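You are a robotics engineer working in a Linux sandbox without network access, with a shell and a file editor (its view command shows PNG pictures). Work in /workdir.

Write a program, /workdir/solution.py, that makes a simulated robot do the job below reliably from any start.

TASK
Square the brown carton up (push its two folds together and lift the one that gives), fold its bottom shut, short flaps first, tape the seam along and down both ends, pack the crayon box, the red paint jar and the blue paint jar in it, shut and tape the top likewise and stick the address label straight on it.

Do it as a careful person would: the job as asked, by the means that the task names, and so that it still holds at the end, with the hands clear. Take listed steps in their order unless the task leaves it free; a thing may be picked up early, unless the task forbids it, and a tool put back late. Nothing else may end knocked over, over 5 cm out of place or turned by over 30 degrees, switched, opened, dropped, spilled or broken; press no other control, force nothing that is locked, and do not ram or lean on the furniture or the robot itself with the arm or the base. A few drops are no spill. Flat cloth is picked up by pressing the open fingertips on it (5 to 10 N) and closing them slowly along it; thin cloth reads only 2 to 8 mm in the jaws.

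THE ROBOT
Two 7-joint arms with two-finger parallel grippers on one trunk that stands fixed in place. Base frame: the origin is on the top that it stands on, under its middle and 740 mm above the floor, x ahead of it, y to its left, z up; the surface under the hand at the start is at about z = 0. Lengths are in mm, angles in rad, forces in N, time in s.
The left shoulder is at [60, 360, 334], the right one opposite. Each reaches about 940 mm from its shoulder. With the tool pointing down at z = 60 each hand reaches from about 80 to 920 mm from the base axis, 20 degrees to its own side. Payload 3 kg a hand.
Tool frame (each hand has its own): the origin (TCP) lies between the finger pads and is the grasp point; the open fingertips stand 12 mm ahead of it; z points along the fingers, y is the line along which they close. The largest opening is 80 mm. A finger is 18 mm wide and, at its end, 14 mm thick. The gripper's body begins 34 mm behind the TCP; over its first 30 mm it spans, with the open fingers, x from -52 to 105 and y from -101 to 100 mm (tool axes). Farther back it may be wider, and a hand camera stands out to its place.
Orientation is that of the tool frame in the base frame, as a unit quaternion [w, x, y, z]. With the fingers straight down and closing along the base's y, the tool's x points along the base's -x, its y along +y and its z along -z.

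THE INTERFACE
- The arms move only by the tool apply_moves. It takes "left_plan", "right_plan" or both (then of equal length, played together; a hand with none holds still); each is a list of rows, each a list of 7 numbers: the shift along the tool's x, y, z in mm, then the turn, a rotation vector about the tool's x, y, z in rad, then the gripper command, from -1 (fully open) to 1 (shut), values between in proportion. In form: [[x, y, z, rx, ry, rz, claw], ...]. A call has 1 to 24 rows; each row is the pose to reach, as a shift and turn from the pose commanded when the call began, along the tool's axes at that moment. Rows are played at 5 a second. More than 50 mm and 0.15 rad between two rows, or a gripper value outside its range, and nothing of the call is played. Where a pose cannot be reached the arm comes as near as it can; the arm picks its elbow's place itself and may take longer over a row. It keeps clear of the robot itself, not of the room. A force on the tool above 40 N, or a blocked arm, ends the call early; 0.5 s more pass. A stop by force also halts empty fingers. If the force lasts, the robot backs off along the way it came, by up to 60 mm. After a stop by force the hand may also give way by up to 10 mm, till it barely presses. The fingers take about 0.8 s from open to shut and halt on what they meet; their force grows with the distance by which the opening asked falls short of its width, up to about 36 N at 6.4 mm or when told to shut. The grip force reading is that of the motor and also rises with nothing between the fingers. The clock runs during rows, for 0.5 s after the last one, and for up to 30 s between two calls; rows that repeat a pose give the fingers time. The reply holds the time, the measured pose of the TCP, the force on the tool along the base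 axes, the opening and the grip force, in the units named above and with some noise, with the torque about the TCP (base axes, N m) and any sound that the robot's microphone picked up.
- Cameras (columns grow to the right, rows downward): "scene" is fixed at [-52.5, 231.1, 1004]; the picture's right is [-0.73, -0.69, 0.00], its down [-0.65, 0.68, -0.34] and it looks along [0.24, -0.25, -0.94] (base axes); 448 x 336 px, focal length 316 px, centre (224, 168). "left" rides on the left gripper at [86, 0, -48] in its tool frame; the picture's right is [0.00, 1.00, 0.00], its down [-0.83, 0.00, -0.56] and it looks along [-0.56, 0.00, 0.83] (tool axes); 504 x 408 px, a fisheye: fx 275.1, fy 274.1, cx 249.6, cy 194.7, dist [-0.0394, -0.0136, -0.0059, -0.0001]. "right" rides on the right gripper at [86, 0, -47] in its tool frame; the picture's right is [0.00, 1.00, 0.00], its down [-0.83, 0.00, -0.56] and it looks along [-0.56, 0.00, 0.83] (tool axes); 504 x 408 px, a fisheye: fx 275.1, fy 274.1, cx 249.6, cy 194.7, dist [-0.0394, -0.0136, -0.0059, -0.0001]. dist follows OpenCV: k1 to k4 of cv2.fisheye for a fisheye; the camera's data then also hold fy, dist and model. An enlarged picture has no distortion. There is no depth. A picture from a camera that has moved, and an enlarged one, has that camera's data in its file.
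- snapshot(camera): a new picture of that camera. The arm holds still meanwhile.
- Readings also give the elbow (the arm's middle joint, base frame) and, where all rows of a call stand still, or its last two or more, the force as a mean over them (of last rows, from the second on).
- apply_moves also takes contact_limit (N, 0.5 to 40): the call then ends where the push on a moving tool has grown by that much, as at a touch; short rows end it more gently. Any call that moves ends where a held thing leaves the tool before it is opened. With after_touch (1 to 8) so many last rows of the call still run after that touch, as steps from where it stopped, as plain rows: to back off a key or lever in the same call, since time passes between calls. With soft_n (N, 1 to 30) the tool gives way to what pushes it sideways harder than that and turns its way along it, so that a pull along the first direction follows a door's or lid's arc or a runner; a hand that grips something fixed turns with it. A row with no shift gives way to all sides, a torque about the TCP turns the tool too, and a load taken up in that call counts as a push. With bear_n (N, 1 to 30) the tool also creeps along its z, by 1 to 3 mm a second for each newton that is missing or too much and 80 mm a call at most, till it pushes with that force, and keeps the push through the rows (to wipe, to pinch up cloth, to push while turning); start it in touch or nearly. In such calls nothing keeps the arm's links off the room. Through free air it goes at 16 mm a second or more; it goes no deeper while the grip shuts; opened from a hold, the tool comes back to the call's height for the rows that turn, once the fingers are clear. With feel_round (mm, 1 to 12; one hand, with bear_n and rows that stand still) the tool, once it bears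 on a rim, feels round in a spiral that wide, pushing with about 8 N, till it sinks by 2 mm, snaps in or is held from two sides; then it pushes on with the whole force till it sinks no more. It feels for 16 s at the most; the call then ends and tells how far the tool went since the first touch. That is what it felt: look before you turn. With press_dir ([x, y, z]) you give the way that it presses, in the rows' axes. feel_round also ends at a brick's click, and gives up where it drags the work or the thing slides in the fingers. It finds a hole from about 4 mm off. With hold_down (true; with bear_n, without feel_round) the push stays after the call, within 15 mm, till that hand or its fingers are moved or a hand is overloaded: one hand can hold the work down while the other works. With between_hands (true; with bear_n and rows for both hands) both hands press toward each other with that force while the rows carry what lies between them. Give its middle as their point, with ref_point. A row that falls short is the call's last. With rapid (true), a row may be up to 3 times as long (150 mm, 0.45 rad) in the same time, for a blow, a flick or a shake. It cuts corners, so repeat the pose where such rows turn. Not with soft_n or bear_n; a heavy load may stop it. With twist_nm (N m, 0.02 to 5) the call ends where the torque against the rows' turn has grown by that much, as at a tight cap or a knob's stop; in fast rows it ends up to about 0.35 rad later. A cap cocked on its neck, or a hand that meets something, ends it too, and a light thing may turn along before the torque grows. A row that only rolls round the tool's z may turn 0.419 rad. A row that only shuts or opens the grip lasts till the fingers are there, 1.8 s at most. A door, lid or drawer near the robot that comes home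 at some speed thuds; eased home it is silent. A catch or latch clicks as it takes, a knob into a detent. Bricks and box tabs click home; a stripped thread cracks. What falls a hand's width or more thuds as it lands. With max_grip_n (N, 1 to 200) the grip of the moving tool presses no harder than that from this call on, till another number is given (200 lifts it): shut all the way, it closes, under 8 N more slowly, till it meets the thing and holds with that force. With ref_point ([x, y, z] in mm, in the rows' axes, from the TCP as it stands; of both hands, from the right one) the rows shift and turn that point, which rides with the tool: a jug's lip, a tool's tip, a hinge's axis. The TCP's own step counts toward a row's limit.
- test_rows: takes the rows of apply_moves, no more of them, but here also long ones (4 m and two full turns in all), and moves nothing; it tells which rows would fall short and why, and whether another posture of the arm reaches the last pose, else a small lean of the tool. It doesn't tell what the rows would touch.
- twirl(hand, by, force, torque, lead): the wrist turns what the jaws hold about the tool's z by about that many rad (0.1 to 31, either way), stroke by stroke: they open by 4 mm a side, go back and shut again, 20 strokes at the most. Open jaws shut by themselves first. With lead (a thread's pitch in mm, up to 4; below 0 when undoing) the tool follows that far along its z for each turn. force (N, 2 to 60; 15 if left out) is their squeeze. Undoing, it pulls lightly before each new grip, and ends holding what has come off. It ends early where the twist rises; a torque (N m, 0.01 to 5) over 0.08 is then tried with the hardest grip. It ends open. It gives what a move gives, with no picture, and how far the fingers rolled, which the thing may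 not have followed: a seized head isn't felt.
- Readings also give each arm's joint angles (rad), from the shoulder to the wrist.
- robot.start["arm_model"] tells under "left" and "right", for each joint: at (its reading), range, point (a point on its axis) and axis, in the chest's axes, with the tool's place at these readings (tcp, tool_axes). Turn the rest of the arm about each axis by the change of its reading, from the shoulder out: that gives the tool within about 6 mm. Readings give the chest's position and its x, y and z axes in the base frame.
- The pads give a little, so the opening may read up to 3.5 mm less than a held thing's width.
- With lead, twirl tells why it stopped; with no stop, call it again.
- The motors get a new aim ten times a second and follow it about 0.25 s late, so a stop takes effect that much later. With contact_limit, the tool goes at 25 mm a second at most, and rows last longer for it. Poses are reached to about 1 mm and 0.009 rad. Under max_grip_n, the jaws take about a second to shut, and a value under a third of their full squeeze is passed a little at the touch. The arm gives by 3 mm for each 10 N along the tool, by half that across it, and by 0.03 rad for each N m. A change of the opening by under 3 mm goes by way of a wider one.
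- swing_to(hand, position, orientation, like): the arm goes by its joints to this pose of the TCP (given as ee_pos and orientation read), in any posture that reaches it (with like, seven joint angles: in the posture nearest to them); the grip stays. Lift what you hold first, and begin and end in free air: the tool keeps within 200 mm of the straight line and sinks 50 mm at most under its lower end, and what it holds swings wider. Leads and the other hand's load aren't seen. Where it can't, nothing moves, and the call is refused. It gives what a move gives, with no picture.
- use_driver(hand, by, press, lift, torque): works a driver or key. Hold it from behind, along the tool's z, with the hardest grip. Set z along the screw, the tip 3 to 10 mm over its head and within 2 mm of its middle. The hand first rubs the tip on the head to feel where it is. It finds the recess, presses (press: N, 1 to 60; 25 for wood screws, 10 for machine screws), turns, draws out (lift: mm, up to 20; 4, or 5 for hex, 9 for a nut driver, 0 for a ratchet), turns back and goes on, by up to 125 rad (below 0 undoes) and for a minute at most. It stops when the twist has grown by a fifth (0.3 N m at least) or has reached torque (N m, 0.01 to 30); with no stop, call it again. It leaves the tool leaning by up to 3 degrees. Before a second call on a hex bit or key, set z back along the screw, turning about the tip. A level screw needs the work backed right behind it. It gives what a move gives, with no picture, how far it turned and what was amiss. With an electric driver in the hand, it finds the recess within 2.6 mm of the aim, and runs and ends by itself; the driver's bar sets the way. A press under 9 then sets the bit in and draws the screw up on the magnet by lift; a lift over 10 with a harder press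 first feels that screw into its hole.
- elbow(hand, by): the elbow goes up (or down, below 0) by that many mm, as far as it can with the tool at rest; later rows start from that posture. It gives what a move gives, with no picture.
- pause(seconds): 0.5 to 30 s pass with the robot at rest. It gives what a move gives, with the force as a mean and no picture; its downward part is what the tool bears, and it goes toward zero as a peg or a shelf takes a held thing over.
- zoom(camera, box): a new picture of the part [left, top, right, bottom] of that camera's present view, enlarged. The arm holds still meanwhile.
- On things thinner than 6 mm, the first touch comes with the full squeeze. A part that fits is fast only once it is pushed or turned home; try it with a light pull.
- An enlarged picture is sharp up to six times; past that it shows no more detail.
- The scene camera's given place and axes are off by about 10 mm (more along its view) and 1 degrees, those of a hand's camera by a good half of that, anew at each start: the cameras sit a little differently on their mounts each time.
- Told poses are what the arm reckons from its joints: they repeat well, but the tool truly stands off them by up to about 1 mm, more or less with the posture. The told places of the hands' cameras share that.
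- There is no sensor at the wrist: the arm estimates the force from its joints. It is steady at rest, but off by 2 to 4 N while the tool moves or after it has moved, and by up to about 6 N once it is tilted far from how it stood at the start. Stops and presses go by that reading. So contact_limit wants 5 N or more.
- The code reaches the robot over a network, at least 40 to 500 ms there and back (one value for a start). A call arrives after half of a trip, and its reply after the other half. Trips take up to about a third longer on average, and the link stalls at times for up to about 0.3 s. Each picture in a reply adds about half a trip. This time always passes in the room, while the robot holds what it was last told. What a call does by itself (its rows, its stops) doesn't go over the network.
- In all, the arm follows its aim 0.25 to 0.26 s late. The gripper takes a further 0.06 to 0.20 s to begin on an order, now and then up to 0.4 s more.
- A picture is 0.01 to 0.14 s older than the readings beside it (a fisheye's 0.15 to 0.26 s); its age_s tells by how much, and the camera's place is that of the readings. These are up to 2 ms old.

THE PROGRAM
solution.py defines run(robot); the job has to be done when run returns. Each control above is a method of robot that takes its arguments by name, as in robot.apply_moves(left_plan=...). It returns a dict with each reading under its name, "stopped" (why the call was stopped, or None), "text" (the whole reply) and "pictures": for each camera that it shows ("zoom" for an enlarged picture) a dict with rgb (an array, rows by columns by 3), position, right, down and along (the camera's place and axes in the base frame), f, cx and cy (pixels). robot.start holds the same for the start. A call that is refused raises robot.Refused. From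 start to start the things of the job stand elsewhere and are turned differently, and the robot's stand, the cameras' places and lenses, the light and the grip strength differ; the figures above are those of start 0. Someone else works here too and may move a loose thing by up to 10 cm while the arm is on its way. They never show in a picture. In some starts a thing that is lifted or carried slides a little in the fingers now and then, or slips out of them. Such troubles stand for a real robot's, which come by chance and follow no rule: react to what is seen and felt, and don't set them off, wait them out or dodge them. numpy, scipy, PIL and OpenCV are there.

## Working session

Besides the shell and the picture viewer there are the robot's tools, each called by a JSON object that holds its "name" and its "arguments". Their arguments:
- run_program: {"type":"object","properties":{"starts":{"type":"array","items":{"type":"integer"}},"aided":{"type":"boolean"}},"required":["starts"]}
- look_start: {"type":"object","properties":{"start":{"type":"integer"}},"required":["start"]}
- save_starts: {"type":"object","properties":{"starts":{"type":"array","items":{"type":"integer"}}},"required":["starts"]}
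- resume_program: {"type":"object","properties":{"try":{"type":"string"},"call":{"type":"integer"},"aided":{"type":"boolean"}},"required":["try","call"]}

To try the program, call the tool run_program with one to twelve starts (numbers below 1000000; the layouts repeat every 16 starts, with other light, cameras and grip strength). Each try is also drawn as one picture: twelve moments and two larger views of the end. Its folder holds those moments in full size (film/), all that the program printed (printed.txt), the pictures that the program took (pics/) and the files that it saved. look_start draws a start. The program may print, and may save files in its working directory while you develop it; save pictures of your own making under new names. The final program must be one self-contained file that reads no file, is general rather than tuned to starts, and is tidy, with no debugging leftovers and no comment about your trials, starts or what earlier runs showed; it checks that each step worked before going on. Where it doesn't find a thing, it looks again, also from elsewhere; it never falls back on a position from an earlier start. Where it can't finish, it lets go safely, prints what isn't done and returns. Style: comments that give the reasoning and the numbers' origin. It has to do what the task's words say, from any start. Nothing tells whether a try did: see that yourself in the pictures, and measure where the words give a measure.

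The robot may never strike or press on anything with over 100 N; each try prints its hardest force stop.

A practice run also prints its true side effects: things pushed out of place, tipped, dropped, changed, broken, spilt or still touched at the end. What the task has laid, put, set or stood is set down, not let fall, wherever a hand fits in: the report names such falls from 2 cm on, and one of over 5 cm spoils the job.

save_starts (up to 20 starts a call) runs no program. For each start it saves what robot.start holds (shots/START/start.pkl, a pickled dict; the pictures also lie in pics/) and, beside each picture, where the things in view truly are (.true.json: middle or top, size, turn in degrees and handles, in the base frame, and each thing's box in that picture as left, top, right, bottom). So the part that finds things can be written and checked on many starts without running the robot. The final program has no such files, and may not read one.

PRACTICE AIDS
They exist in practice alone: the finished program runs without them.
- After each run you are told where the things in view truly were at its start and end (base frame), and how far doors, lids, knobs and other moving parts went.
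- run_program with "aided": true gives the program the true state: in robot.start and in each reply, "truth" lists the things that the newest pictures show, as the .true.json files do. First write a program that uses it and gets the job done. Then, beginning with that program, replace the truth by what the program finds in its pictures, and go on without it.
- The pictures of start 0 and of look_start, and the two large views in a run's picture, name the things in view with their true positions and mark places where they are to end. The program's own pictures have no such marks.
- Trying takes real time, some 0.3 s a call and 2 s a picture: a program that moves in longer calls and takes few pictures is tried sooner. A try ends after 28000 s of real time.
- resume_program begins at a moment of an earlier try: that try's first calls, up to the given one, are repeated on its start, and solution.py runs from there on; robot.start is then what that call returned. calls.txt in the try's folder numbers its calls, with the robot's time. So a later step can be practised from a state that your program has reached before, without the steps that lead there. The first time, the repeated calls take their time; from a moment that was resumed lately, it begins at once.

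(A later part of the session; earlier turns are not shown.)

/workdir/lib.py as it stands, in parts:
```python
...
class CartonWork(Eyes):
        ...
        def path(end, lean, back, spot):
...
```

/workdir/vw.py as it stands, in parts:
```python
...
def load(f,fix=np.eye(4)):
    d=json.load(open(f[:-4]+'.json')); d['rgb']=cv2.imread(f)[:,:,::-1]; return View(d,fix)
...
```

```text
truly, parts that move: brown carton back top flap turns from 90 (shut) to 0 (open) degrees: 0 at the start, -101.4 to 90.7 on the way, 90.4 at the end; brown carton front top flap turns from 90 (shut) to 0 (open) degrees: 0 at the start, -98.4 to 90.6 on the way, 90.5 at the end; brown carton left top flap turns from 90 (shut) to 0 (open) degrees: 0 at the start, -148.7 to 159 on the way, 96.4 at the end; brown carton back wall turns from 90 (shut) to 0 (open) degrees: 178 at the start, 45 to 178 on the way, 89 at the end; brown carton left wall turns from 90 (shut) to 0 (open) degrees: 2 at the start, 2 to 135 on the way, 91 at the end; brown carton back bottom flap turns from 90 (shut) to 0 (open) degrees: 0 at the start, 0 to 90.4 on the way, 89.9 at the end; brown carton front bottom flap turns from 90 (shut) to 0 (open) degrees: 0 at the start, 0 to 90.4 on the way, 90 at the end; brown carton left bottom flap turns from 90 (shut) to 0 (open) degrees: 0 at the start, 0 to 151.1 on the way, 89.7 at the end
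The carton is packed, taped and labelled.

start 246: the program ran to its end; ended at 1345 s after 532 calls; force stops 0; side effects: none; picture: runs/087_start246/film.png
truly, at the start (base frame, mm): crayon box middle [321.0, 199.0, 17.0], turned 103.0 degrees; brown carton inside top [68.0, -165.0, 74.0], turned -90.0 degrees; paint jar middle [243.0, 140.0, 26.0], turned 100.0 degrees; paint jar middle [228.0, 229.0, 26.0], turned 100.0 degrees; address label middle [22.0, 165.0, 75.0], turned -90.0 degrees; carton leaflet middle [510.0, -165.0, 133.0], turned -90.0 degrees; purple painting shirt middle [370.0, 541.0, 6.0], its own corners (two of the hem, then the upper outer ends) [[203.0, 310.0, 8.0], [536.0, 310.0, 3.0], [622.0, 655.0, 3.0], [118.0, 655.0, 8.0]], the middle of its top edge [370.0, 744.0, 6.0], 100% lying open; orange painting shirt middle [330.0, 541.0, 2.0], its own corners (two of the hem, then the upper outer ends) [[163.0, 310.0, 2.0], [497.0, 310.0, 2.0], [582.0, 656.0, 2.0], [78.0, 656.0, 3.0]], the middle of its top edge [330.0, 744.0, 2.0], 100% lying open; goods board middle [280.0, 192.0, 3.0], turned 100.0 degrees
truly, at the end (base frame, mm): brown carton middle [371.0, -118.0, 50.0], turned -79.0 degrees; brown carton inside top [300.0, -132.0, 8.0], turned -79.0 degrees; address label middle [262.0, -135.0, 100.0], turned -169.0 degrees; purple painting shirt middle [370.0, 541.0, 6.0], its own corners (two of the hem, then the upper outer ends) [[203.0, 310.0, 8.0], [536.0, 310.0, 3.0], [622.0, 655.0, 3.0], [118.0, 655.0, 8.0]], the middle of its top edge [370.0, 744.0, 6.0], 100% lying open; orange painting shirt middle [330.0, 541.0, 2.0], its own corners (two of the hem, then the upper outer ends) [[163.0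, 310.0, 2.0], [497.0, 310.0, 2.0], [582.0, 656.0, 2.0], [78.0, 656.0, 3.0]], the middle of its top edge [330.0, 744.0, 2.0], 100% lying open; red tape gun middle [175.0, -536.0, 29.0], turned 10.0 degrees; brown carton right top flap middle [313.0, -195.0, 92.0], turned to 94.2 degrees (shut 90.0, open 0.0); brown carton right wall middle [318.0, -230.0, 50.0], turned to 91.0 degrees (shut 90.0, open 0.0)
truly, parts that move: brown carton back top flap turns from 90 (shut) to 0 (open) degrees: 0 at the start, -100.6 to 90.6 on the way, 90.3 at the end; brown carton front top flap turns from 90 (shut) to 0 (open) degrees: 0 at the start, -100 to 90.6 on the way, 90.5 at the end; brown carton left top flap turns from 90 (shut) to 0 (open) degrees: 0 at the start, -147.7 to 155.1 on the way, 94 at the end; brown carton back wall turns from 90 (shut) to 0 (open) degrees: 178 at the start, 45 to 178 on the way, 89 at the end; brown carton left wall turns from 90 (shut) to 0 (open) degrees: 2 at the start, 2 to 135 on the way, 91 at the end; brown carton back bottom flap turns from 90 (shut) to 0 (open) degrees: 0 at the start, 0 to 90.4 on the way, 89.9 at the end; brown carton front bottom flap turns from 90 (shut) to 0 (open) degrees: 0 at the start, 0 to 90.4 on the way, 89.9 at the end; brown carton left bottom flap turns from 90 (shut) to 0 (open) degrees: 0 at the start, 0 to 148.2 on the way, 89.7 at the end
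The carton is packed, taped and labelled.

start 247: the program ran to its end; ended at 588 s after 210 calls; force stops 1, the hardest at 40 N; side effects: none; picture: runs/087_start247/film.png
truly, at the start (base frame, mm): crayon box middle [348.0, 145.0, 17.0], turned 21.0 degrees; brown carton inside top [81.0, -87.0, 74.0], turned -88.0 degrees; paint jar middle [278.0, 213.0, 26.0], turned 18.0 degrees; paint jar middle [364.0, 241.0, 26.0], turned 18.0 degrees; address label middle [27.0, 177.0, 75.0], turned -113.0 degrees; carton leaflet middle [492.0, -173.0, 133.0], turned -92.0 degrees; purple painting shirt middle [370.0, 541.0, 6.0], its own corners (two of the hem, then the upper outer ends) [[203.0, 310.0, 8.0], [536.0, 310.0, 3.0], [622.0, 655.0, 3.0], [118.0, 655.0, 8.0]], the middle of its top edge [370.0, 744.0, 6.0], 100% lying open; orange painting shirt middle [330.0, 541.0, 2.0], its own corners (two of the hem, then the upper outer ends) [[163.0, 310.0, 2.0], [497.0, 310.0, 2.0], [582.0, 656.0, 2.0], [78.0, 656.0, 3.0]], the middle of its top edge [330.0, 744.0, 2.0], 100% lying open; goods board middle [335.0, 184.0, 3.0], turned 18.0 degrees
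truly, at the end (base frame, mm): brown carton middle [386.0, -159.0, 119.0], turned -77.0 degrees; crayon box middle [348.0, 145.0, 17.0], turned 21.0 degrees; brown carton inside top [456.0, -142.0, 161.0], turned -77.0 degrees; paint jar middle [278.0, 213.0, 26.0], turned 18.0 degrees; paint jar middle [364.0, 241.0, 26.0], turned 18.0 degrees; address label middle [27.0, 177.0, 75.0], turned -113.0 degrees; brown carton right bottom flap middle [471.0, -206.0, 164.0], turned to 88.2 degrees (shut 90.0, open 0.0); red tape gun middle [538.0, -518.0, 50.0], turned 100.0 degrees; brown carton right wall middle [479.0, -241.0, 119.0], turned to 90.3 degrees (shut 90.0, open 0.0); brown carton front bottom flap middle [414.0, -152.0, 189.0], turned to 53.1 degrees (shut 90.0, open 0.0); purple painting shirt middle [370.0, 541.0, 6.0], its own corners (two of the hem, then the upper outer ends) [[203.0, 310.0, 8.0], [536.0, 310.0, 3.0], [622.0, 655.0, 3.0], [118.0, 655.0, 8.0]], the middle of its top edge [370.0, 744.0, 6.0], 100% lying open; orange painting shirt middle [330.0, 541.0, 2.0], its own corners (two of the hem, then the upper outer ends) [[163.0, 310.0, 2.0], [497.0, 310.0, 2.0], [582.0, 656.0, 2.0], [78.0, 656.0, 3.0]], the middle of its top edge [330.0, 744.0, 2.0], 100% lying open; brown carton back bottom flap middle [498.0, -131.0, 189.0], turned to 53.1 degrees (shut 90.0, open 0.0); brown carton right top flap middle [479.0, -241.0, 39.0], turned to 0.2 degrees (shut 90.0, open 0.0)
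truly, parts that move: brown carton back top flap turns from 90 (shut) to 0 (open) degrees: 0 at the start, 0 to 1.4 on the way, 1.4 at the end; brown carton front top flap turns from 90 (shut) to 0 (open) degrees: 0 at the start, 0 to 0.7 on the way, 0.6 at the end; brown carton left top flap turns from 90 (shut) to 0 (open) degrees: 0 at the start, 0 to 0.5 on the way, 0.3 at the end; brown carton back wall turns from 90 (shut) to 0 (open) degrees: 178 at the start, 45 to 178 on the way, 89.7 at the end; brown carton back bottom flap turns from 90 (shut) to 0 (open) degrees: 0 at the start, 0 to 90.3 on the way, 53.1 at the end; brown carton left wall turns from 90 (shut) to 0 (open) degrees: 2 at the start, 2 to 135 on the way, 90.3 at the end; brown carton front bottom flap turns from 90 (shut) to 0 (open) degrees: 0 at the start, 0 to 90.3 on the way, 53.1 at the end; brown carton right top flap turns from 90 (shut) to 0 (open) degrees: -0 at the start, -0 to 0.2 on the way, 0.2 at the end
Trying again, as the tape gun slipped out of the fingers.
Trying again, as the right arm met something on its way.
Trying again, as the right hand found no way to [ 557. -623.  124.].
Trying again, as the right hand found no way to [ 557. -623.  124.].
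Trying again, as the right hand found no way to [ 557. -623.  124.].
Trying again, as the right hand found no way to [ 557. -623.  124.].
Trying again, as the right hand found no way to [ 557. -623.  124.].
Trying again, as the right hand found no way to [ 557. -623.  124.].
Trying again, as the right hand found no way to [ 557. -623.  124.].
Could not tape the bottom: the right hand found no way to [ 557. -623.  124.].
Not done: tape the bottom; turn the carton over; spread the top flaps; pack the crayon box; pack the red paint jar; pack the blue paint jar; fold the top shut; bring the carton to the taping place; tape the top; put the tape gun back; lay the label on; press the label on; take the carton off the leaflet's place; put the leaflet back.

start 248: the program ran to its end; ended at 1122 s after 522 calls; force stops 0; side effects: none; picture: runs/087_start248/film.png
truly, at the start (base frame, mm): crayon box middle [263.0, 108.0, 17.0], turned 88.0 degrees; brown carton inside top [68.0, -165.0, 74.0], turned -90.0 degrees; paint jar middle [173.0, 70.0, 26.0], turned 85.0 degrees; paint jar middle [180.0, 160.0, 26.0], turned 85.0 degrees; address label middle [22.0, 165.0, 75.0], turned -90.0 degrees; carton leaflet middle [510.0, -165.0, 133.0], turned -90.0 degrees; brown carton back top flap middle [194.0, -305.0, 11.0], turned to 0.0 degrees (shut 90.0, open 0.0); brown carton front top flap middle [194.0, -165.0, 2.0], turned to 0.0 degrees (shut 90.0, open 0.0); red tape gun middle [170.0, -515.0, 29.0], turned 10.0 degrees; brown carton left top flap middle [190.0, -135.0, 8.0], turned to 0.0 degrees (shut 90.0, open 0.0)
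truly, at the end (base frame, mm): brown carton middle [372.0, -117.0, 50.0], turned -80.0 degrees; brown carton inside top [301.0, -130.0, 8.0], turned -80.0 degrees; address label middle [265.0, -133.0, 100.0], turned -170.0 degrees; purple painting shirt middle [370.0, 541.0, 6.0], its own corners (two of the hem, then the upper outer ends) [[203.0, 310.0, 8.0], [536.0, 310.0, 3.0], [621.0, 655.0, 3.0], [118.0, 655.0, 8.0]], the middle of its top edge [370.0, 744.0, 6.0], 100% lying open; orange painting shirt middle [330.0, 541.0, 2.0], its own corners (two of the hem, then the upper outer ends) [[163.0, 310.0, 2.0], [497.0, 310.0, 2.0], [582.0, 656.0, 2.0], [77.0, 656.0, 3.0]], the middle of its top edge [330.0, 744.0, 2.0], 100% lying open; red tape gun middle [173.0, -536.0, 29.0], turned 10.0 degrees; brown carton right top flap middle [312.0, -195.0, 92.0], turned to 94.4 degrees (shut 90.0, open 0.0); brown carton right wall middle [318.0, -230.0, 50.0], turned to 89.8 degrees (shut 90.0, open 0.0)
truly, parts that move: brown carton back top flap turns from 90 (shut) to 0 (open) degrees: 0 at the start, -101.7 to 90.7 on the way, 90.5 at the end; brown carton front top flap turns from 90 (shut) to 0 (open) degrees: 0 at the start, -99.6 to 90.7 on the way, 90.6 at the end; brown carton left top flap turns from 90 (shut) to 0 (open) degrees: 0 at the start, -146.7 to 156.8 on the way, 95.2 at the end; brown carton back wall turns from 90 (shut) to 0 (open) degrees: 178 at the start, 45 to 178 on the way, 90.2 at the end; brown carton left wall turns from 90 (shut) to 0 (open) degrees: 2 at the start, 2 to 135 on the way, 89.8 at the end; brown carton back bottom flap turns from 90 (shut) to 0 (open) degrees: 0 at the start, 0 to 90.4 on the way, 89.9 at the end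; brown carton front bottom flap turns from 90 (shut) to 0 (open) degrees: 0 at the start, 0 to 90.4 on the way, 90 at the end; brown carton left bottom flap turns from 90 (shut) to 0 (open) degrees: 0 at the start, 0 to 147.1 on the way, 89.7 at the end
The carton is packed, taped and labelled.

start 249: the program ran to its end; ended at 1341 s after 531 calls; force stops 0; side effects: none; picture: runs/087_start249/film.png
truly, at the start (base frame, mm): crayon box middle [299.0, 187.0, 17.0], turned 170.0 degrees; brown carton inside top [31.0, -180.0, 74.0], turned -87.0 degrees; paint jar middle [324.0, 92.0, 26.0], turned 167.0 degrees; paint jar middle [236.0, 112.0, 26.0], turned 167.0 degrees; address label middle [22.0, 148.0, 75.0], turned -81.0 degrees; carton leaflet middle [512.0, -187.0, 133.0], turned -96.0 degrees; goods board middle [289.0, 146.0, 3.0], turned 167.0 degrees; brown carton back top flap middle [163.0, -315.0, 11.0], turned to 0.0 degrees (shut 90.0, open 0.0); red tape gun middle [175.0, -527.0, 29.0], turned 16.0 degrees
truly, at the end (base frame, mm): brown carton middle [370.0, -118.0, 50.0], turned -79.0 degrees; brown carton inside top [299.0, -131.0, 8.0], turned -79.0 degrees; address label middle [260.0, -132.0, 100.0], turned -169.0 degrees; purple painting shirt middle [370.0, 541.0, 6.0], its own corners (two of the hem, then the upper outer ends) [[203.0, 310.0, 8.0], [536.0, 310.0, 3.0], [621.0, 655.0, 3.0], [118.0, 655.0, 8.0]], the middle of its top edge [370.0, 744.0, 6.0], 100% lying open; orange painting shirt middle [330.0, 541.0, 2.0], its own corners (two of the hem, then the upper outer ends) [[163.0, 310.0, 2.0], [497.0, 310.0, 2.0], [582.0, 656.0, 2.0], [77.0, 656.0, 3.0]], the middle of its top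 edge [330.0, 744.0, 2.0], 100% lying open; red tape gun middle [175.0, -527.0, 29.0], turned 15.0 degrees; brown carton right top flap middle [312.0, -196.0, 92.0], turned to 93.2 degrees (shut 90.0, open 0.0); brown carton right wall middle [318.0, -231.0, 50.0], turned to 90.4 degrees (shut 90.0, open 0.0); carton leaflet middle [508.0, -188.0, 133.0], turned -96.0 degrees
truly, parts that move: brown carton back top flap turns from 90 (shut) to 0 (open) degrees: 0 at the start, -100.3 to 90.7 on the way, 90.4 at the end; brown carton front top flap turns from 90 (shut) to 0 (open) degrees: 0 at the start, -99.5 to 90.6 on the way, 90.5 at the end; brown carton left top flap turns from 90 (shut) to 0 (open) degrees: 0 at the start, -147.6 to 158.1 on the way, 95.8 at the end; brown carton back wall turns from 90 (shut) to 0 (open) degrees: 178 at the start, 45 to 178 on the way, 89.6 at the end; brown carton left wall turns from 90 (shut) to 0 (open) degrees: 2 at the start, 2 to 135 on the way, 90.4 at the end; brown carton back bottom flap turns from 90 (shut) to 0 (open) degrees: 0 at the start, 0 to 90.4 on the way, 89.9 at the end; brown carton right top flap turns from 90 (shut) to 0 (open) degrees: -0 at the start, -144 to 153.3 on the way, 93.2 at the end; brown carton left bottom flap turns from 90 (shut) to 0 (open) degrees: 0 at the start, 0 to 149.4 on the way, 89.7 at the end
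The carton is packed, taped and labelled.

start 250: the program ran to its end; ended at 1600 s after 732 calls; force stops 3, the hardest at 40 N; side effects: none; picture: runs/087_start250/film.png
truly, at the start (base frame, mm): crayon box middle [214.0, 38.0, 17.0], turned -86.0 degrees; brown carton inside top [50.0, -184.0, 74.0], turned -86.0 degrees; paint jar middle [300.0, 84.0, 26.0], turned -89.0 degrees; paint jar middle [301.0, -6.0, 26.0], turned -89.0 degrees; address label middle [7.0, 149.0, 75.0], turned -105.0 degrees; carton leaflet middle [514.0, -176.0, 133.0], turned -97.0 degrees; red tape gun middle [172.0, -545.0, 29.0], turned 16.0 degrees; goods board middle [256.0, 38.0, 3.0], turned -89.0 degrees
truly, at the end (base frame, mm): brown carton middle [371.0, -178.0, 50.0], turned -80.0 degrees; brown carton inside top [300.0, -190.0, 8.0], turned -80.0 degrees; address label middle [263.0, -191.0, 100.0], turned -169.0 degrees; brown carton right top flap middle [311.0, -255.0, 92.0], turned to 94.0 degrees (shut 90.0, open 0.0); purple painting shirt middle [370.0, 541.0, 6.0], its own corners (two of the hem, then the upper outer ends) [[203.0, 310.0, 8.0], [536.0, 310.0, 3.0], [621.0, 655.0, 3.0], [118.0, 655.0, 8.0]], the middle of its top edge [370.0, 744.0, 6.0], 100% lying open; brown carton right wall middle [317.0, -291.0, 50.0], turned to 89.8 degrees (shut 90.0, open 0.0); orange painting shirt middle [330.0, 541.0, 2.0], its own corners (two of the hem, then the upper outer ends) [[163.0, 310.0, 2.0], [497.0, 310.0, 2.0], [582.0, 656.0, 2.0], [77.0, 656.0, 3.0]], the middle of its top edge [330.0, 744.0, 2.0], 100% lying open; red tape gun middle [174.0, -544.0, 29.0], turned 15.0 degrees; brown carton front top flap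 middle [336.0, -184.0, 98.0], turned to 90.5 degrees (shut 90.0, open 0.0); brown carton back top flap middle [264.0, -196.0, 98.0], turned to 90.4 degrees (shut 90.0, open 0.0)
truly, parts that move: brown carton back top flap turns from 90 (shut) to 0 (open) degrees: 0 at the start, -99.3 to 90.6 on the way, 90.4 at the end; brown carton right top flap turns from 90 (shut) to 0 (open) degrees: -0 at the start, -145.8 to 155.2 on the way, 94 at the end; brown carton front top flap turns from 90 (shut) to 0 (open) degrees: 0 at the start, -100.3 to 90.6 on the way, 90.5 at the end; brown carton left top flap turns from 90 (shut) to 0 (open) degrees: 0 at the start, -144.8 to 153.3 on the way, 93 at the end; brown carton back wall turns from 90 (shut) to 0 (open) degrees: 178 at the start, 45 to 178 on the way, 90.2 at the end; brown carton right wall turns from 90 (shut) to 0 (open) degrees: 2 at the start, 2 to 90.3 on the way, 89.8 at the end; brown carton left wall turns from 90 (shut) to 0 (open) degrees: 2 at the start, 2 to 135 on the way, 89.8 at the end; brown carton back bottom flap turns from 90 (shut) to 0 (open) degrees: 0 at the start, 0 to 90.4 on the way, 89.9 at the end
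Trying again, as the tape gun slipped out of the fingers.
Trying again, as the right arm met something on its way.
Trying again, as the right arm met something on its way.
Trying again, as the right arm met something on its way.
Trying again, as the right arm met something on its way.
Trying again, as the right arm met something on its way.
Trying again, as the tape gun slid in the fingers.
The carton is packed, taped and labelled.

start 251: the program ran to its end; ended at 1129 s after 524 calls; force stops 0; side effects: none; picture: runs/087_start251/film.png
truly, at the start (base frame, mm): brown carton middle [161.0, -103.0, 2.0], turned -89.0 degrees; crayon box middle [376.0, 143.0, 17.0], turned 12.0 degrees; brown carton inside top [119.0, -104.0, 74.0], turned -89.0 degrees; paint jar middle [318.0, 222.0, 26.0], turned 9.0 degrees; paint jar middle [407.0, 236.0, 26.0], turned 9.0 degrees; address label middle [-2.0, 175.0, 75.0], turned -91.0 degrees; carton leaflet middle [506.0, -164.0, 133.0], turned -82.0 degrees; goods board middle [369.0, 184.0, 3.0], turned 9.0 degrees; purple painting shirt middle [370.0, 541.0, 6.0], its own corners (two of the hem, then the upper outer ends) [[203.0, 310.0, 8.0], [536.0, 310.0, 3.0], [621.0, 655.0, 3.0], [118.0, 655.0, 8.0]], the middle of its top edge [370.0, 744.0, 6.0], 100% lying open; orange painting shirt middle [330.0, 541.0, 2.0], its own corners (two of the hem, then the upper outer ends) [[163.0, 310.0, 2.0], [497.0, 310.0, 2.0], [582.0, 656.0, 2.0], [77.0, 656.0, 3.0]], the middle of its top edge [330.0, 744.0, 2.0], 100% lying open
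truly, at the end (base frame, mm): brown carton middle [361.0, -118.0, 50.0], turned -80.0 degrees; brown carton inside top [290.0, -131.0, 8.0], turned -80.0 degrees; address label middle [252.0, -130.0, 100.0], turned -170.0 degrees; purple painting shirt middle [370.0, 541.0, 6.0], its own corners (two of the hem, then the upper outer ends) [[203.0, 310.0, 8.0], [536.0, 310.0, 3.0], [621.0, 655.0, 3.0], [118.0, 655.0, 8.0]], the middle of its top edge [370.0, 744.0, 6.0], 100% lying open; orange painting shirt middle [330.0, 541.0, 2.0], its own corners (two of the hem, then the upper outer ends) [[163.0, 310.0, 2.0], [497.0, 310.0, 2.0], [582.0, 656.0, 2.0], [77.0, 656.0, 3.0]], the middle of its top edge [330.0, 744.0, 2.0], 100% lying open; brown carton right top flap middle [302.0, -195.0, 91.0], turned to 94.8 degrees (shut 90.0, open 0.0); red tape gun middle [168.0, -552.0, 29.0], turned -1.0 degrees; brown carton right wall middle [308.0, -231.0, 50.0], turned to 90.1 degrees (shut 90.0, open 0.0)
truly, parts that move: brown carton back top flap turns from 90 (shut) to 0 (open) degrees: 0 at the start, -99.7 to 90.7 on the way, 90.4 at the end; brown carton front top flap turns from 90 (shut) to 0 (open) degrees: 0 at the start, -99.8 to 90.7 on the way, 90.6 at the end; brown carton left top flap turns from 90 (shut) to 0 (open) degrees: 0 at the start, -146.2 to 155.6 on the way, 94.5 at the end; brown carton back wall turns from 90 (shut) to 0 (open) degrees: 178 at the start, 45 to 178 on the way, 89.9 at the end; brown carton left wall turns from 90 (shut) to 0 (open) degrees: 2 at the start, 2 to 135 on the way, 90.1 at the end; brown carton back bottom flap turns from 90 (shut) to 0 (open) degrees: 0 at the start, 0 to 90.4 on the way, 89.9 at the end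; brown carton front bottom flap turns from 90 (shut) to 0 (open) degrees: 0 at the start, 0 to 90.3 on the way, 90 at the end; brown carton right top flap turns from 90 (shut) to 0 (open) degrees: -0 at the start, -144.8 to 156.2 on the way, 94.8 at the end
The carton is packed, taped and labelled.

start 252: the program ran to its end; ended at 1253 s after 576 calls; force stops 0; side effects: none; picture: runs/087_start252/film.png
truly, at the start (base frame, mm): crayon box middle [311.0, -17.0, 17.0], turned 4.0 degrees; brown carton inside top [68.0, -165.0, 74.0], turned -90.0 degrees; paint jar middle [264.0, 69.0, 26.0], turned 1.0 degrees; paint jar middle [354.0, 71.0, 26.0], turned 1.0 degrees; address label middle [22.0, 165.0, 75.0], turned -90.0 degrees; carton leaflet middle [510.0, -165.0, 133.0], turned -90.0 degrees; brown carton back top flap middle [194.0, -305.0, 11.0], turned to 0.0 degrees (shut 90.0, open 0.0); red tape gun middle [170.0, -515.0, 29.0], turned 10.0 degrees
truly, at the end (base frame, mm): brown carton middle [368.0, -178.0, 50.0], turned -80.0 degrees; brown carton inside top [298.0, -190.0, 8.0], turned -80.0 degrees; address label middle [262.0, -195.0, 100.0], turned -169.0 degrees; brown carton right top flap middle [309.0, -256.0, 92.0], turned to 94.1 degrees (shut 90.0, open 0.0); purple painting shirt middle [370.0, 541.0, 6.0], its own corners (two of the hem, then the upper outer ends) [[203.0, 310.0, 8.0], [536.0, 310.0, 3.0], [621.0, 655.0, 3.0], [118.0, 655.0, 8.0]], the middle of its top edge [370.0, 744.0, 6.0], 100% lying open; brown carton right wall middle [315.0, -291.0, 50.0], turned to 89.7 degrees (shut 90.0, open 0.0); orange painting shirt middle [330.0, 541.0, 2.0], its own corners (two of the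 hem, then the upper outer ends) [[163.0, 310.0, 2.0], [497.0, 310.0, 2.0], [582.0, 656.0, 2.0], [77.0, 656.0, 3.0]], the middle of its top edge [330.0, 744.0, 2.0], 100% lying open; red tape gun middle [176.0, -534.0, 29.0], turned 10.0 degrees; brown carton front top flap middle [333.0, -184.0, 98.0], turned to 90.6 degrees (shut 90.0, open 0.0); brown carton back top flap middle [262.0, -197.0, 98.0], turned to 90.4 degrees (shut 90.0, open 0.0)
truly, parts that move: brown carton back top flap turns from 90 (shut) to 0 (open) degrees: 0 at the start, -99.1 to 90.7 on the way, 90.4 at the end; brown carton front top flap turns from 90 (shut) to 0 (open) degrees: 0 at the start, -99.6 to 90.7 on the way, 90.6 at the end; brown carton left top flap turns from 90 (shut) to 0 (open) degrees: 0 at the start, -145.8 to 155.4 on the way, 94.2 at the end; brown carton back wall turns from 90 (shut) to 0 (open) degrees: 178 at the start, 45 to 178 on the way, 90.3 at the end; brown carton left wall turns from 90 (shut) to 0 (open) degrees: 2 at the start, 2 to 135 on the way, 89.7 at the end; brown carton back bottom flap turns from 90 (shut) to 0 (open) degrees: 0 at the start, 0 to 90.4 on the way, 89.9 at the end; brown carton front bottom flap turns from 90 (shut) to 0 (open) degrees: 0 at the start, 0 to 90.3 on the way, 90 at the end; brown carton left bottom flap turns from 90 (shut) to 0 (open) degrees: 0 at the start, 0 to 147.3 on the way, 89.7 at the end
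Trying again, as the tape gun slipped out of the fingers.
Trying again, as the tape gun slipped out of the fingers.
The carton is packed, taped and labelled.

start 253: the program ran to its end; ended at 1349 s after 518 calls; force stops 0; side effects: none; picture: runs/087_start253/film.png
truly, at the start (base frame, mm): crayon box middle [308.0, 177.0, 17.0], turned -179.0 degrees; brown carton inside top [85.0, -130.0, 74.0], turned -95.0 degrees; paint jar middle [350.0, 89.0, 26.0], turned 178.0 degrees; paint jar middle [260.0, 92.0, 26.0], turned 178.0 degrees; address label middle [41.0, 169.0, 75.0], turned -84.0 degrees; carton leaflet middle [499.0, -191.0, 133.0], turned -95.0 degrees; brown carton front top flap middle [211.0, -141.0, 2.0], turned to 0.0 degrees (shut 90.0, open 0.0); brown carton left top flap middle [209.0, -110.0, 8.0], turned to 0.0 degrees (shut 90.0, open 0.0); brown carton back top flap middle [199.0, -280.0, 11.0], turned to 0.0 degrees (shut 90.0, open 0.0); brown carton right top flap middle [192.0, -310.0, 4.0], turned to -0.0 degrees (shut 90.0, open 0.0); goods board middle [306.0, 135.0, 3.0], turned 178.0 degrees; purple painting shirt middle [370.0, 541.0, 6.0], its own corners (two of the hem, then the upper outer ends) [[203.0, 310.0, 8.0], [536.0, 310.0, 3.0], [621.0, 655.0, 3.0], [118.0, 655.0, 8.0]], the middle of its top edge [370.0, 744.0, 6.0], 100% lying open; brown carton left wall middle [130.0, -103.0, 8.0], turned to 2.0 degrees (shut 90.0, open 0.0)
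truly, at the end (base frame, mm): brown carton middle [360.0, -118.0, 50.0], turned -80.0 degrees; brown carton inside top [290.0, -131.0, 8.0], turned -80.0 degrees; address label middle [251.0, -134.0, 100.0], turned -169.0 degrees; purple painting shirt middle [370.0, 541.0, 6.0], its own corners (two of the hem, then the upper outer ends) [[203.0, 310.0, 8.0], [536.0, 310.0, 3.0], [621.0, 655.0, 3.0], [118.0, 655.0, 8.0]], the middle of its top edge [370.0, 744.0, 6.0], 100% lying open; orange painting shirt middle [330.0, 541.0, 2.0], its own corners (two of the hem, then the upper outer ends) [[163.0, 310.0, 2.0], [497.0, 310.0, 2.0], [582.0, 656.0, 2.0], [77.0, 656.0, 3.0]], the middle of its top edge [330.0, 744.0, 2.0], 100% lying open; brown carton right top flap middle [302.0, -195.0, 92.0], turned to 93.9 degrees (shut 90.0, open 0.0); carton leaflet middle [496.0, -194.0, 133.0], turned -94.0 degrees; brown carton right wall middle [308.0, -230.0, 50.0], turned to 90.3 degrees (shut 90.0, open 0.0); red tape gun middle [133.0, -534.0, 29.0], turned 9.0 degrees
truly, parts that move: brown carton front top flap turns from 90 (shut) to 0 (open) degrees: 0 at the start, -100.3 to 90.6 on the way, 90.5 at the end; brown carton left top flap turns from 90 (shut) to 0 (open) degrees: 0 at the start, -147.5 to 157.3 on the way, 95.4 at the end; brown carton back top flap turns from 90 (shut) to 0 (open) degrees: 0 at the start, -101.1 to 90.7 on the way, 90.4 at the end; brown carton right top flap turns from 90 (shut) to 0 (open) degrees: -0 at the start, -145 to 154.7 on the way, 93.9 at the end; brown carton left wall turns from 90 (shut) to 0 (open) degrees: 2 at the start, 2 to 135 on the way, 90.3 at the end; brown carton back wall turns from 90 (shut) to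 0 (open) degrees: 178 at the start, 45 to 178 on the way, 89.7 at the end; brown carton back bottom flap turns from 90 (shut) to 0 (open) degrees: 0 at the start, 0 to 90.3 on the way, 89.9 at the end; brown carton left bottom flap turns from 90 (shut) to 0 (open) degrees: 0 at the start, 0 to 147.3 on the way, 89.7 at the end
The carton is packed, taped and labelled.
```

```bash
cd /workdir; ls runs/087_start247/film; sed -n '140,210p' runs/087_start247/calls.txt | awk '{printf "%s:%s:%s ", $1,$2,substr($4,1,5); if (NF>4) {printf "[";for(i=5;i<=NF;i++) printf "%s ",$i; printf "] "}}'; echo; ls runs/087_start247/pics | grep png | tail -24 | tr '\n' ' '; cat mont.py
```

```text
00_0s.png
01_17s.png
02_45s.png
03_94s.png
04_128s.png
05_167s.png
06_200s.png
07_273s.png
08_327s.png
09_395s.png
10_510s.png
11_588s.png
140:404.6:apply 141:406.3:apply 142:406.6:snaps 143:410.2:apply 144:412.0:apply 145:416.1:swing 146:419.0:swing 147:421.2:swing 148:424.7:swing 149:426.8:swing 150:428.8:swing 151:431.2:swing 152:432.9:swing 153:435.2:swing 154:435.4:snaps 155:438.9:apply 156:442.7:apply 157:443.9:apply 158:444.1:snaps 159:446.0:apply 160:446.3:snaps 161:447.7:apply 162:451.3:apply 163:453.1:pause 164:454.9:apply 165:457.0:apply 166:459.0:swing 167:461.4:swing 168:464.2:swing 169:466.7:swing 170:468.0:pause 171:468.3:snaps 172:472.7:swing 173:474.0:pause 174:474.3:snaps 175:476.7:swing 176:478.5:swing 177:479.7:pause 178:480.0:snaps 179:509.9:swing 180:511.0:swing 181:512.6:apply 182:517.5:swing 183:518.8:swing 184:521.0:apply 185:525.0:swing 186:526.3:pause 187:526.6:snaps 188:529.2:swing 189:530.5:pause 190:530.8:snaps 191:557.8:swing 192:558.8:swing 193:560.8:swing 194:561.9:swing 195:564.2:swing 196:565.3:swing 197:567.4:swing 198:568.5:swing 199:570.6:swing 200:571.7:swing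 201:573.8:swing 202:574.9:swing 203:577.0:swing 204:578.1:swing 205:580.3:swing 206:581.3:swing 207:583.5:swing 208:585.4:swing 209:586.5:swing 210:587.5:swing 
052_right.png 058_left.png 067_left.png 076_left.png 083_left.png 084_right.png 119_left.png 120_right.png 137_left.png 138_right.png 144_left.png 145_right.png 151_left.png 152_right.png 168_right.png 172_right.png 185_left.png 190_right.png 192_right.png 204_right.png 207_right.png 211_right.png 221_right.png 224_right.png import sys,cv2,numpy as np,glob,os
# mont.py out cols scale files...
out,cols,sc=sys.argv[1],int(sys.argv[2]),float(sys.argv[3])
ims=[]
for f in sys.argv[4:]:
    im=cv2.imread(f); im=cv2.resize(im,None,fx=sc,fy=sc,interpolation=cv2.INTER_CUBIC if sc>1 else cv2.INTER_AREA)
    cv2.putText(im,os.path.basename(f)[:-4],(4,14),0,0.45,(0,255,255),1); ims.append(im)
h=max(i.shape[0] for i in ims); w=max(i.shape[1] for i in ims)
rows=(len(ims)+cols-1)//cols
M=np.zeros((rows*h,cols*w,3),np.uint8)
for k,i in enumerate(ims): M[k//cols*h:k//cols*h+i.shape[0],k%cols*w:k%cols*w+i.shape[1]]=i
cv2.imwrite(out,M)
```

View /workdir/runs/087_start247/film.png

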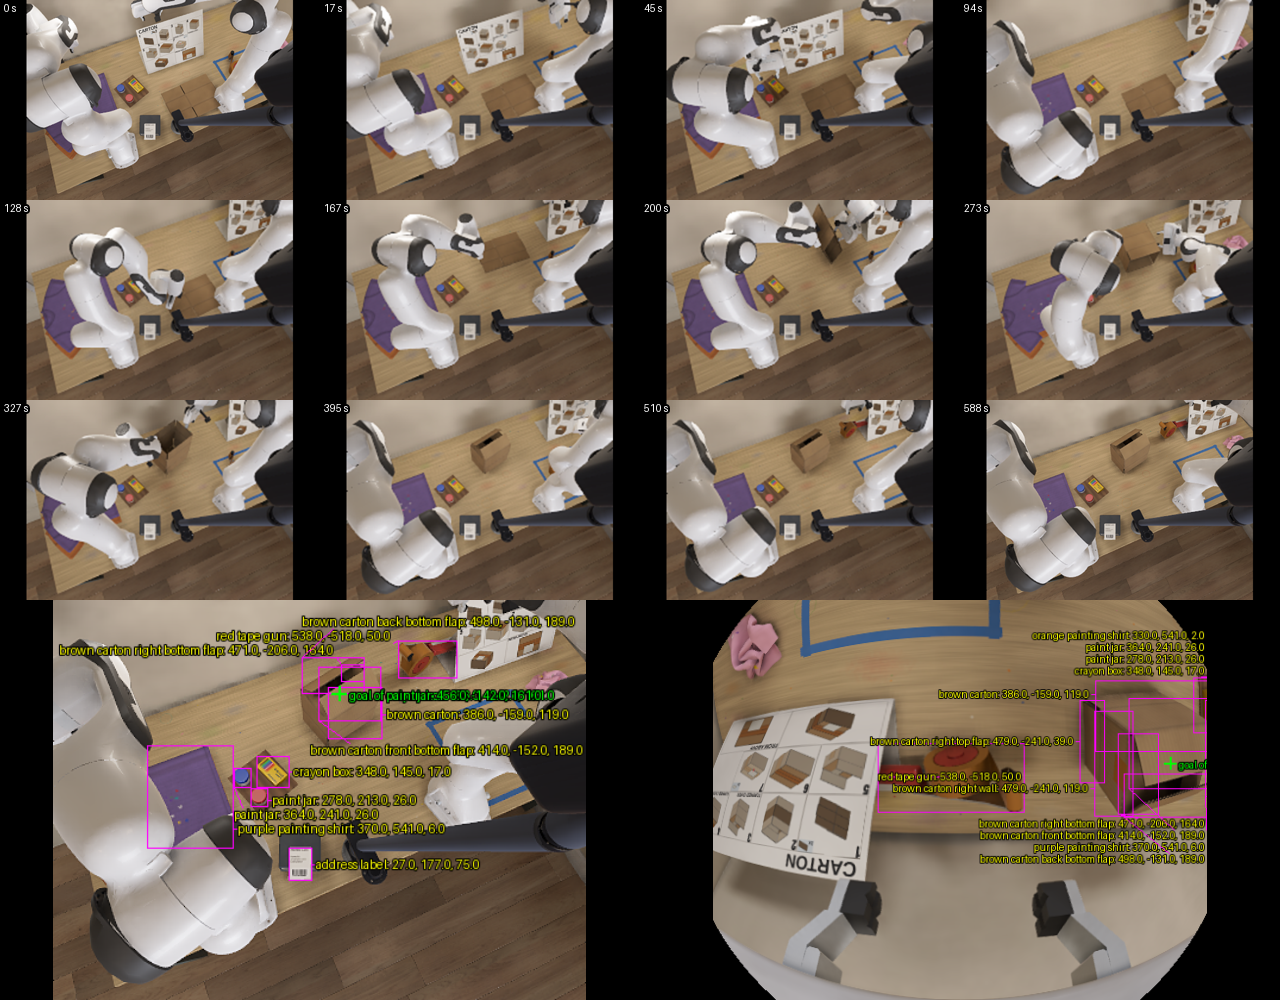

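```bash
cd /workdir && P=runs/087_start247/pics; python3 mont.py v/m.png 3 0.85 $P/190_right.png $P/192_right.png $P/204_right.png $P/207_right.png $P/211_right.png $P/224_right.png; ls runs/087_start247; head -c 600 runs/087_start247/calls.txt; sed -n 1,136p src/e_things.py
```

```text
calls.txt
film
film.png
pics
printed.txt
solution.py
1 1.1 s apply_moves
2 3.5 s swing_to
3 5.0 s swing_to
4 6.3 s pause
5 6.5 s snapshot
6 8.3 s swing_to
7 10.1 s swing_to
8 11.4 s pause
9 11.7 s snapshot
10 15.3 s swing_to
11 16.6 s pause
12 16.9 s snapshot
13 18.9 s swing_to
14 20.2 s pause
15 20.5 s snapshot
16 25.5 s swing_to
17 26.8 s pause
18 27.1 s snapshot
19 28.4 s swing_to
20 30.4 s swing_to
21 32.4 s swing_to
22 34.3 s swing_to
23 35.5 s pause
24 35.8 s snapshot
25 38.1 s swing_to
26 40.2 s swing_to
27 41.5 s pause
28 41.8 s snapshot
29 44.9 s swing_to
30 46.2 s pause
31 46.5 s snapshot
32 77.1 s swing_to
33 78.7 s swing_to
34 80.1 s# ------------------------------------------------------------------ the things of the job
# Their sizes were measured in pictures. A tint weighs the logarithms of red, green and blue;
# with weights that sum to 0, shadows and wood grain drop out, and as only its step across an
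# outline counts, so does a colour cast. Each is divided by about half of that step.

BROWN = vec(1, -0.6, -0.4) / 0.07
ORANGE = vec(1, 0, -1) / 0.3
RED = vec(1, -1.5, 0.5) / 0.3
BLUE = vec(-1, 0, 1) / 0.5
YELLOW = vec(-0.5, 1.5, -1) / 0.35
WHITE = vec(-1, 0, 1) / 0.15
BRIGHT = vec(0, 0, 1) / 0.3
# Card in a glare is no browner than the table, only redder; against its own inside it differs in light.
CARD = [BROWN, 6 * RED, 0.7 * BRIGHT, -0.7 * BRIGHT]

HALF_LONG, HALF_WIDE, FLAP = 104.0, 74.0, 71.0      # the carton outside, and a flap's length
HINGE = {"short": vec(102, 0, 44), "long": vec(72, 0, 48)}      # from the middle of the walls
SHUT, ON_FLAPS = 50.0, 119.0        # from there to a shut end, and to the tips of open flaps
BOARD_TOP = 6.0
HUB, ROLLER = vec(37, 8), vec(141.5, -50.5, 28)     # the middles of the tape gun's roll and roller
HANDLE = 22.0                                       # the width of its handle in the jaws
LEAFLET_FACE = pose((0, -96.5, 0), turn(X, -29.3 * DEG))


class Carton(Thing):
    """Its frame lies on the table under its middle, x along the long walls. Its shape is told by
    quarters:     by how many quarter turns about x the end that is being worked on is off upright;
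    walls:        the angle between the walls, which hinge at their inner faces (200 by 140 mm);
    short, long:  the angles of that end's flaps, in degrees from open (0) toward shut (90);
    lower:        the same for the flaps of the other end."""

    def __init__(self, **shape):
        super().__init__("carton", CARD, [], enough=0.65)
        self.shape = {"quarters": 0, "walls": 90, "short": 0, "long": 0, "lower": 0}
        self.reshape(**shape)

    def reshape(self, **changes):
        self.shape = shape = {**self.shape, **changes}
        across = 70 * level(shape["walls"] * DEG)
        self.height = across[1] + 4 if shape["quarters"] else SHUT if shape["lower"] else ON_FLAPS
        middle = pose(Z * self.height, turn(X, shape["quarters"] * np.pi / 2))
        walls = (("short", 70, flat_pose(100, 0, (shape["walls"] - 90) * DEG)),
                 ("long", 100, flat_pose(*across[:2], np.pi / 2)))
        self.marked = []
        for (kind, half, wall), side in itertools.product(walls, (0, np.pi)):
            sheet, up = middle @ flat_pose(0, 0, side) @ wall @ pose(2 * X), HINGE[kind][2]
            self.marked.append(Block((-2, -half, -up), (2, half, up), sheet))
            for end, angle in ((np.pi, shape["lower"]), (0, shape[kind])):
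                flap = sheet @ pose(R=turn(X, end)) @ pose(Z * up, turn(Y, -angle * DEG))
                self.marked.append(Block((-2, 2 - half, 0), (2, half - 2, FLAP), flap))

    def variant(self, **changes):
        other = copy.copy(self)
        other.reshape(**changes)
        return other

    def rolled(self):
        """The carton after its next quarter turn, which brings the other end up or on its way there."""
        return self.variant(quarters=0) if self.shape["quarters"] else Carton(quarters=-1, lower=90)


def leaflet(T=None):
    """A sheet that leans back (toward y) on two fins."""
    return Thing("leaflet", [WHITE], [Block((-210, 0, 0), (210, 1.5, 304), LEAFLET_FACE)],
                 [Block((-185, -30, 0), (185, 0, 210), pose((0, 96, 0), turn(X, 26 * DEG)))], T)


# One way for a thing to lie, and how it is put right from there. turned: its axes; pinch, across,
# width: where the jaws take it, along which of its axes, and how wide it is there; tilted: its axes
# as it is set down again, past the angle from which it tips toward its proper side.
Rest = collections.namedtuple("Rest", "turned pinch across width tilted")
UPRIGHT = np.eye(3)
ITEM_LEVELS = (4, 27, 105)      # on the table, the board or the carton's floor; on the box; on a flap


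class Loose(Thing):
    """A thing that may slip out of the fingers, and land in any of its rests at any of the levels."""

    def __init__(self, name, tints, marked, plain, rests, levels, enough):
        super().__init__(name, tints, marked, plain, enough=enough)
        self.rests, self.levels = rests, levels

    def rest(self):
        return max(self.rests, key=lambda rest: rest.turned[2] @ self.T[2, :3])

    def upright(self):
        return self.rest().turned is UPRIGHT

    def guesses(self):
        return [self.lying(rest.turned, (*self.middle()[:2], z)) for z in self.levels for rest in self.rests]


def tape_gun():
    """Lying on its side plate, x toward its nose; the handle and the roll's hub are red. It can also
    stand on its roll and nose, on its roll and handle, or on its back. With the plate upward, it
    needs two quarter turns."""
    nose, tail, back = (turn(Y, a * DEG) @ turn(X, b * DEG) for a, b in ((48, -90), (-22, -90), (-7, 90)))
    rests = [Rest(UPRIGHT, (-42, -19, 31), Y, HANDLE, UPRIGHT),
             Rest(nose, (-58, -19, 27), Z, 35, turn(X, 40 * DEG) @ nose),
             Rest(turn(X, 180 * DEG), (-52, -19, 23), Y, HANDLE, nose),
             Rest(tail, (-58, -19, 27), Z, 35, turn(X, 40 * DEG) @ tail),
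             Rest(back, (37, 48, 29), Z, 50, turn(X, -40 * DEG) @ back)]
    return Loose("tape gun", [[RED], [RED], [ORANGE]],
                 [Block((-153.5, -30, 13), (-25, -8, 40)), Post(HUB, 37, 53.5, 54.5), Post(HUB, 54, 5, 53)],
                 [Block((-39, -35, 0), (80, 25, 3)), Post(ROLLER, 14, 0, 51),
                  Block((-85, -8, 0), (0, 14, 51), flat_pose(*ROLLER[:2], -48 * DEG))], rests, [0], 0.5)


def label():
    """x runs from the end that is pinched to the other."""
    return Thing("label", [BRIGHT], [Block((-45, -31, -0.3), (45, 31, 0.3))])


FEEDER = Block((-21, -58, -75), (93, 58, -1))       # under the label, which overhangs it by 24 mm


def goods_board():
    return Thing("goods board", [BROWN], [Block((-85, -80, 0), (85, 80, BOARD_TOP))])


def crayon_box():
    """Nothing else is yellow, and in the dark of the carton only some of its edges show."""
    rests = [Rest(UPRIGHT, (0, 0, 21), X, 52, UPRIGHT),
             Rest(turn(Y, 90 * DEG), (-18, 0, 11), Z, 22, turn(Y, 55 * DEG)),
             Rest(turn(X, 90 * DEG), (0, 30, 11), X, 52, turn(X, 25 * DEG))]
    return Loose("crayon box", [YELLOW], [Block((-26, -47.5, 0), (26, 47.5, 22))], [], rests, ITEM_LEVELS, 0.4)


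def jar(name, tint):
    """Lid and paint have the same tint, but the paint shows only dimly through the glass."""
    rests = [Rest(UPRIGHT, (0, 0, 34), X, 48, UPRIGHT),
             Rest(turn(X, 90 * DEG), (0, 0, 19), X, 45.5, turn(X, 22 * DEG)),
             Rest(turn(X, 180 * DEG), (0, 0, 16), X, 45.5, turn(X, 112 * DEG))]
    return Loose(name, [tint], [Post((0, 0), 24, 31, 40)], [Post((0, 0), 22, 0, 28)], rests, ITEM_LEVELS, 0.6)
```

View /workdir/v/m.png

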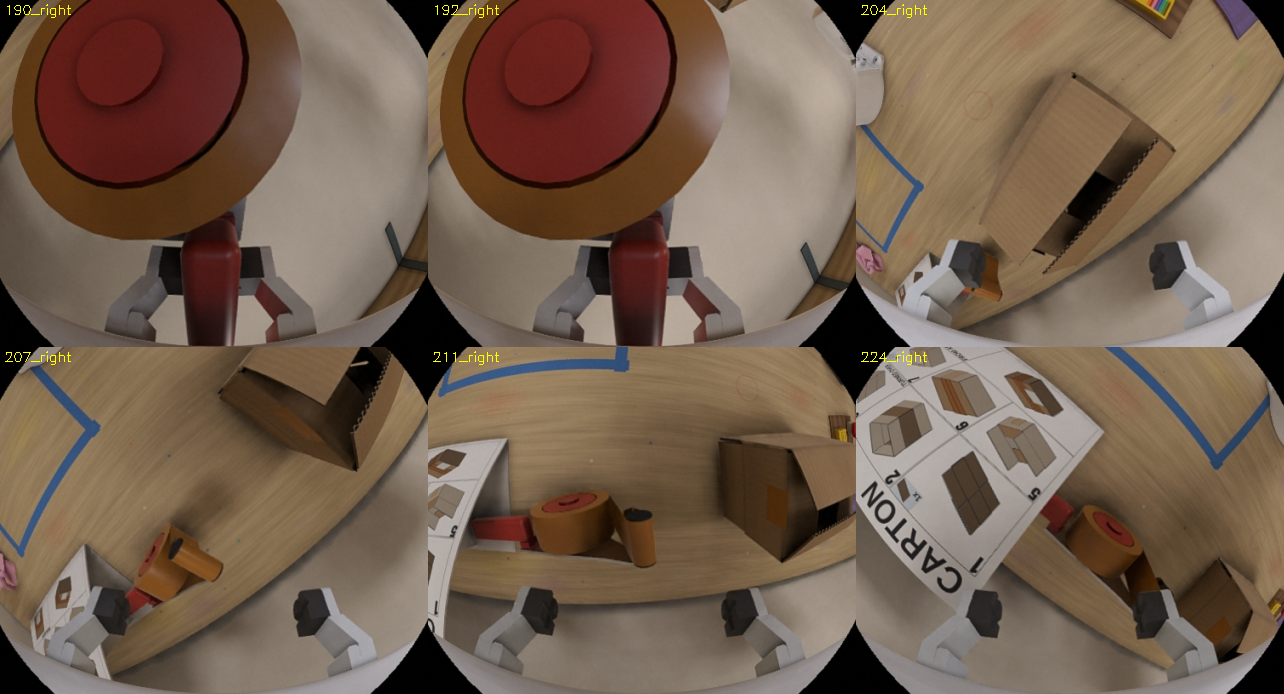

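```bash
cd /workdir && python3 - <<'EOF'
import json,glob,os
L=[l.split() for l in open('runs/087_start250/calls.txt')]
snaps=[l[0] for l in L if l[3]=='snapshot']
P=sorted(glob.glob('runs/087_start250/pics/*.json'))
P=[p for p in P if not os.path.basename(p).startswith('000')]
print(len(snaps),len(P))
import numpy as np
pos={}
for s,p in zip(snaps,P):
    j=json.load(open(p)); pos[s]=(os.path.basename(p)[:-5],np.round(j['position']).astype(int).tolist())
out=[]
for l in L[120:330]:
    out.append(f"{l[0]}{l[3][:2]}" + (f"{pos[l[0]]}@{l[1]}" if l[0] in pos else ''))
print(' '.join(out).replace("'","").replace(', ',','))
EOF
ls runs/087_start250/film
```

```text
115 115
121sn(147_left,[313,-63,325])@322.3 122sn(148_right,[599,-223,324])@322.5 123ap 124ap 125pa 126ap 127sw 128sw 129ap 130sw 131sw 132sw 133sw 134sn(162_right,[285,-587,214])@362.0 135ap 136ap 137ap 138sn(166_right,[187,-557,114])@370.6 139ap 140ap 141sw 142sw 143sw 144sw 145sw 146sw 147sw 148sw 149sw 150sw 151sw 152sw 153sw 154sn(186_left,[408,-1,341])@406.3 155ap 156ap 157ap 158sn(190_right,[440,-436,230])@414.8 159ap 160sn(192_right,[428,-387,216])@417.0 161ap 162ap 163ap 164pa 165ap 166ap 167sw 168sw 169sw 170sw 171pa 172sn(205_right,[342,-79,384])@437.1 173sw 174pa 175sn(208_right,[422,-317,345])@442.9 176sw 177pa 178sn(211_right,[423,-447,345])@446.3 179sw 180sw 181ap 182sw 183sw 184sw 185sn(219_right,[573,-663,183])@488.1 186ap 187ap 188ap 189sw 190sw 191ap 192ap 193ap 194sw 195sw 196pa 197sn(232_right,[292,-358,393])@510.1 198sw 199pa 200sn(235_right,[292,-489,392])@513.8 201ap 202sw 203sw 204sw 205sn(240_right,[515,-451,214])@524.0 206ap 207ap 208ap 209sn(245_right,[413,-420,114])@532.5 210ap 211ap 212sw 213sw 214sw 215sw 216sw 217sw 218sw 219sw 220sn(256_left,[422,6,340])@557.7 221ap 222ap 223ap 224sn(261_right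,[443,-433,229])@565.4 225ap 226sn(263_right,[431,-384,216])@567.1 227ap 228ap 229sn(266_right,[416,-328,302])@572.8 230ap 231ap 232sn(269_right,[392,-236,312])@577.8 233ap 234sw 235ap 236ap 237ap 238ap 239sn(277_right,[315,57,245])@597.2 240ap 241ap 242sn(280_right,[318,48,211])@600.4 243ap 244ap 245ap 246ap 247ap 248ap 249ap 250sw 251sw 252sw 253sn(291_right,[317,50,251])@617.0 254sw 255sw 256sw 257sw 258sw 259sw 260sw 261sw 262ap 263ap 264ap 265ap 266sn(305_right,[362,-597,216])@648.5 267sw 268sw 269pa 270sn(309_left,[369,75,360])@654.7 271sw 272sw 273sw 274pa 275sn(315_right,[486,-371,358])@662.6 276ap 277ap 278sw 279sw 280sw 281sw 282sw 283sw 284sw 285sw 286sw 287sn(327_left,[401,114,106])@689.2 288sn(328_right,[545,-383,104])@689.4 289ap 290ap 291ap 292ap 293ap 294ap 295ap 296sw 297sw 298ap 299ap 300sw 301sw 302sw 303pa 304sn(345_left,[300,-163,367])@718.9 305ap 306sw 307sw 308sw 309sw 310sw 311sw 312ap 313ap 314sw 315sw 316sw 317pa 318sn(360_left,[299,-164,367])@749.9 319ap 320sw 321sw 322sw 323sw 324ap 325ap 326sw 327sw 328sw 329pa 330sn(373_left,[300,-164,367])@781.6
00_0s.png
01_40s.png
02_118s.png
03_154s.png
04_253s.png
05_362s.png
06_531s.png
07_736s.png
08_1016s.png
09_1190s.png
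10_1390s.png
11_1600s.png
```

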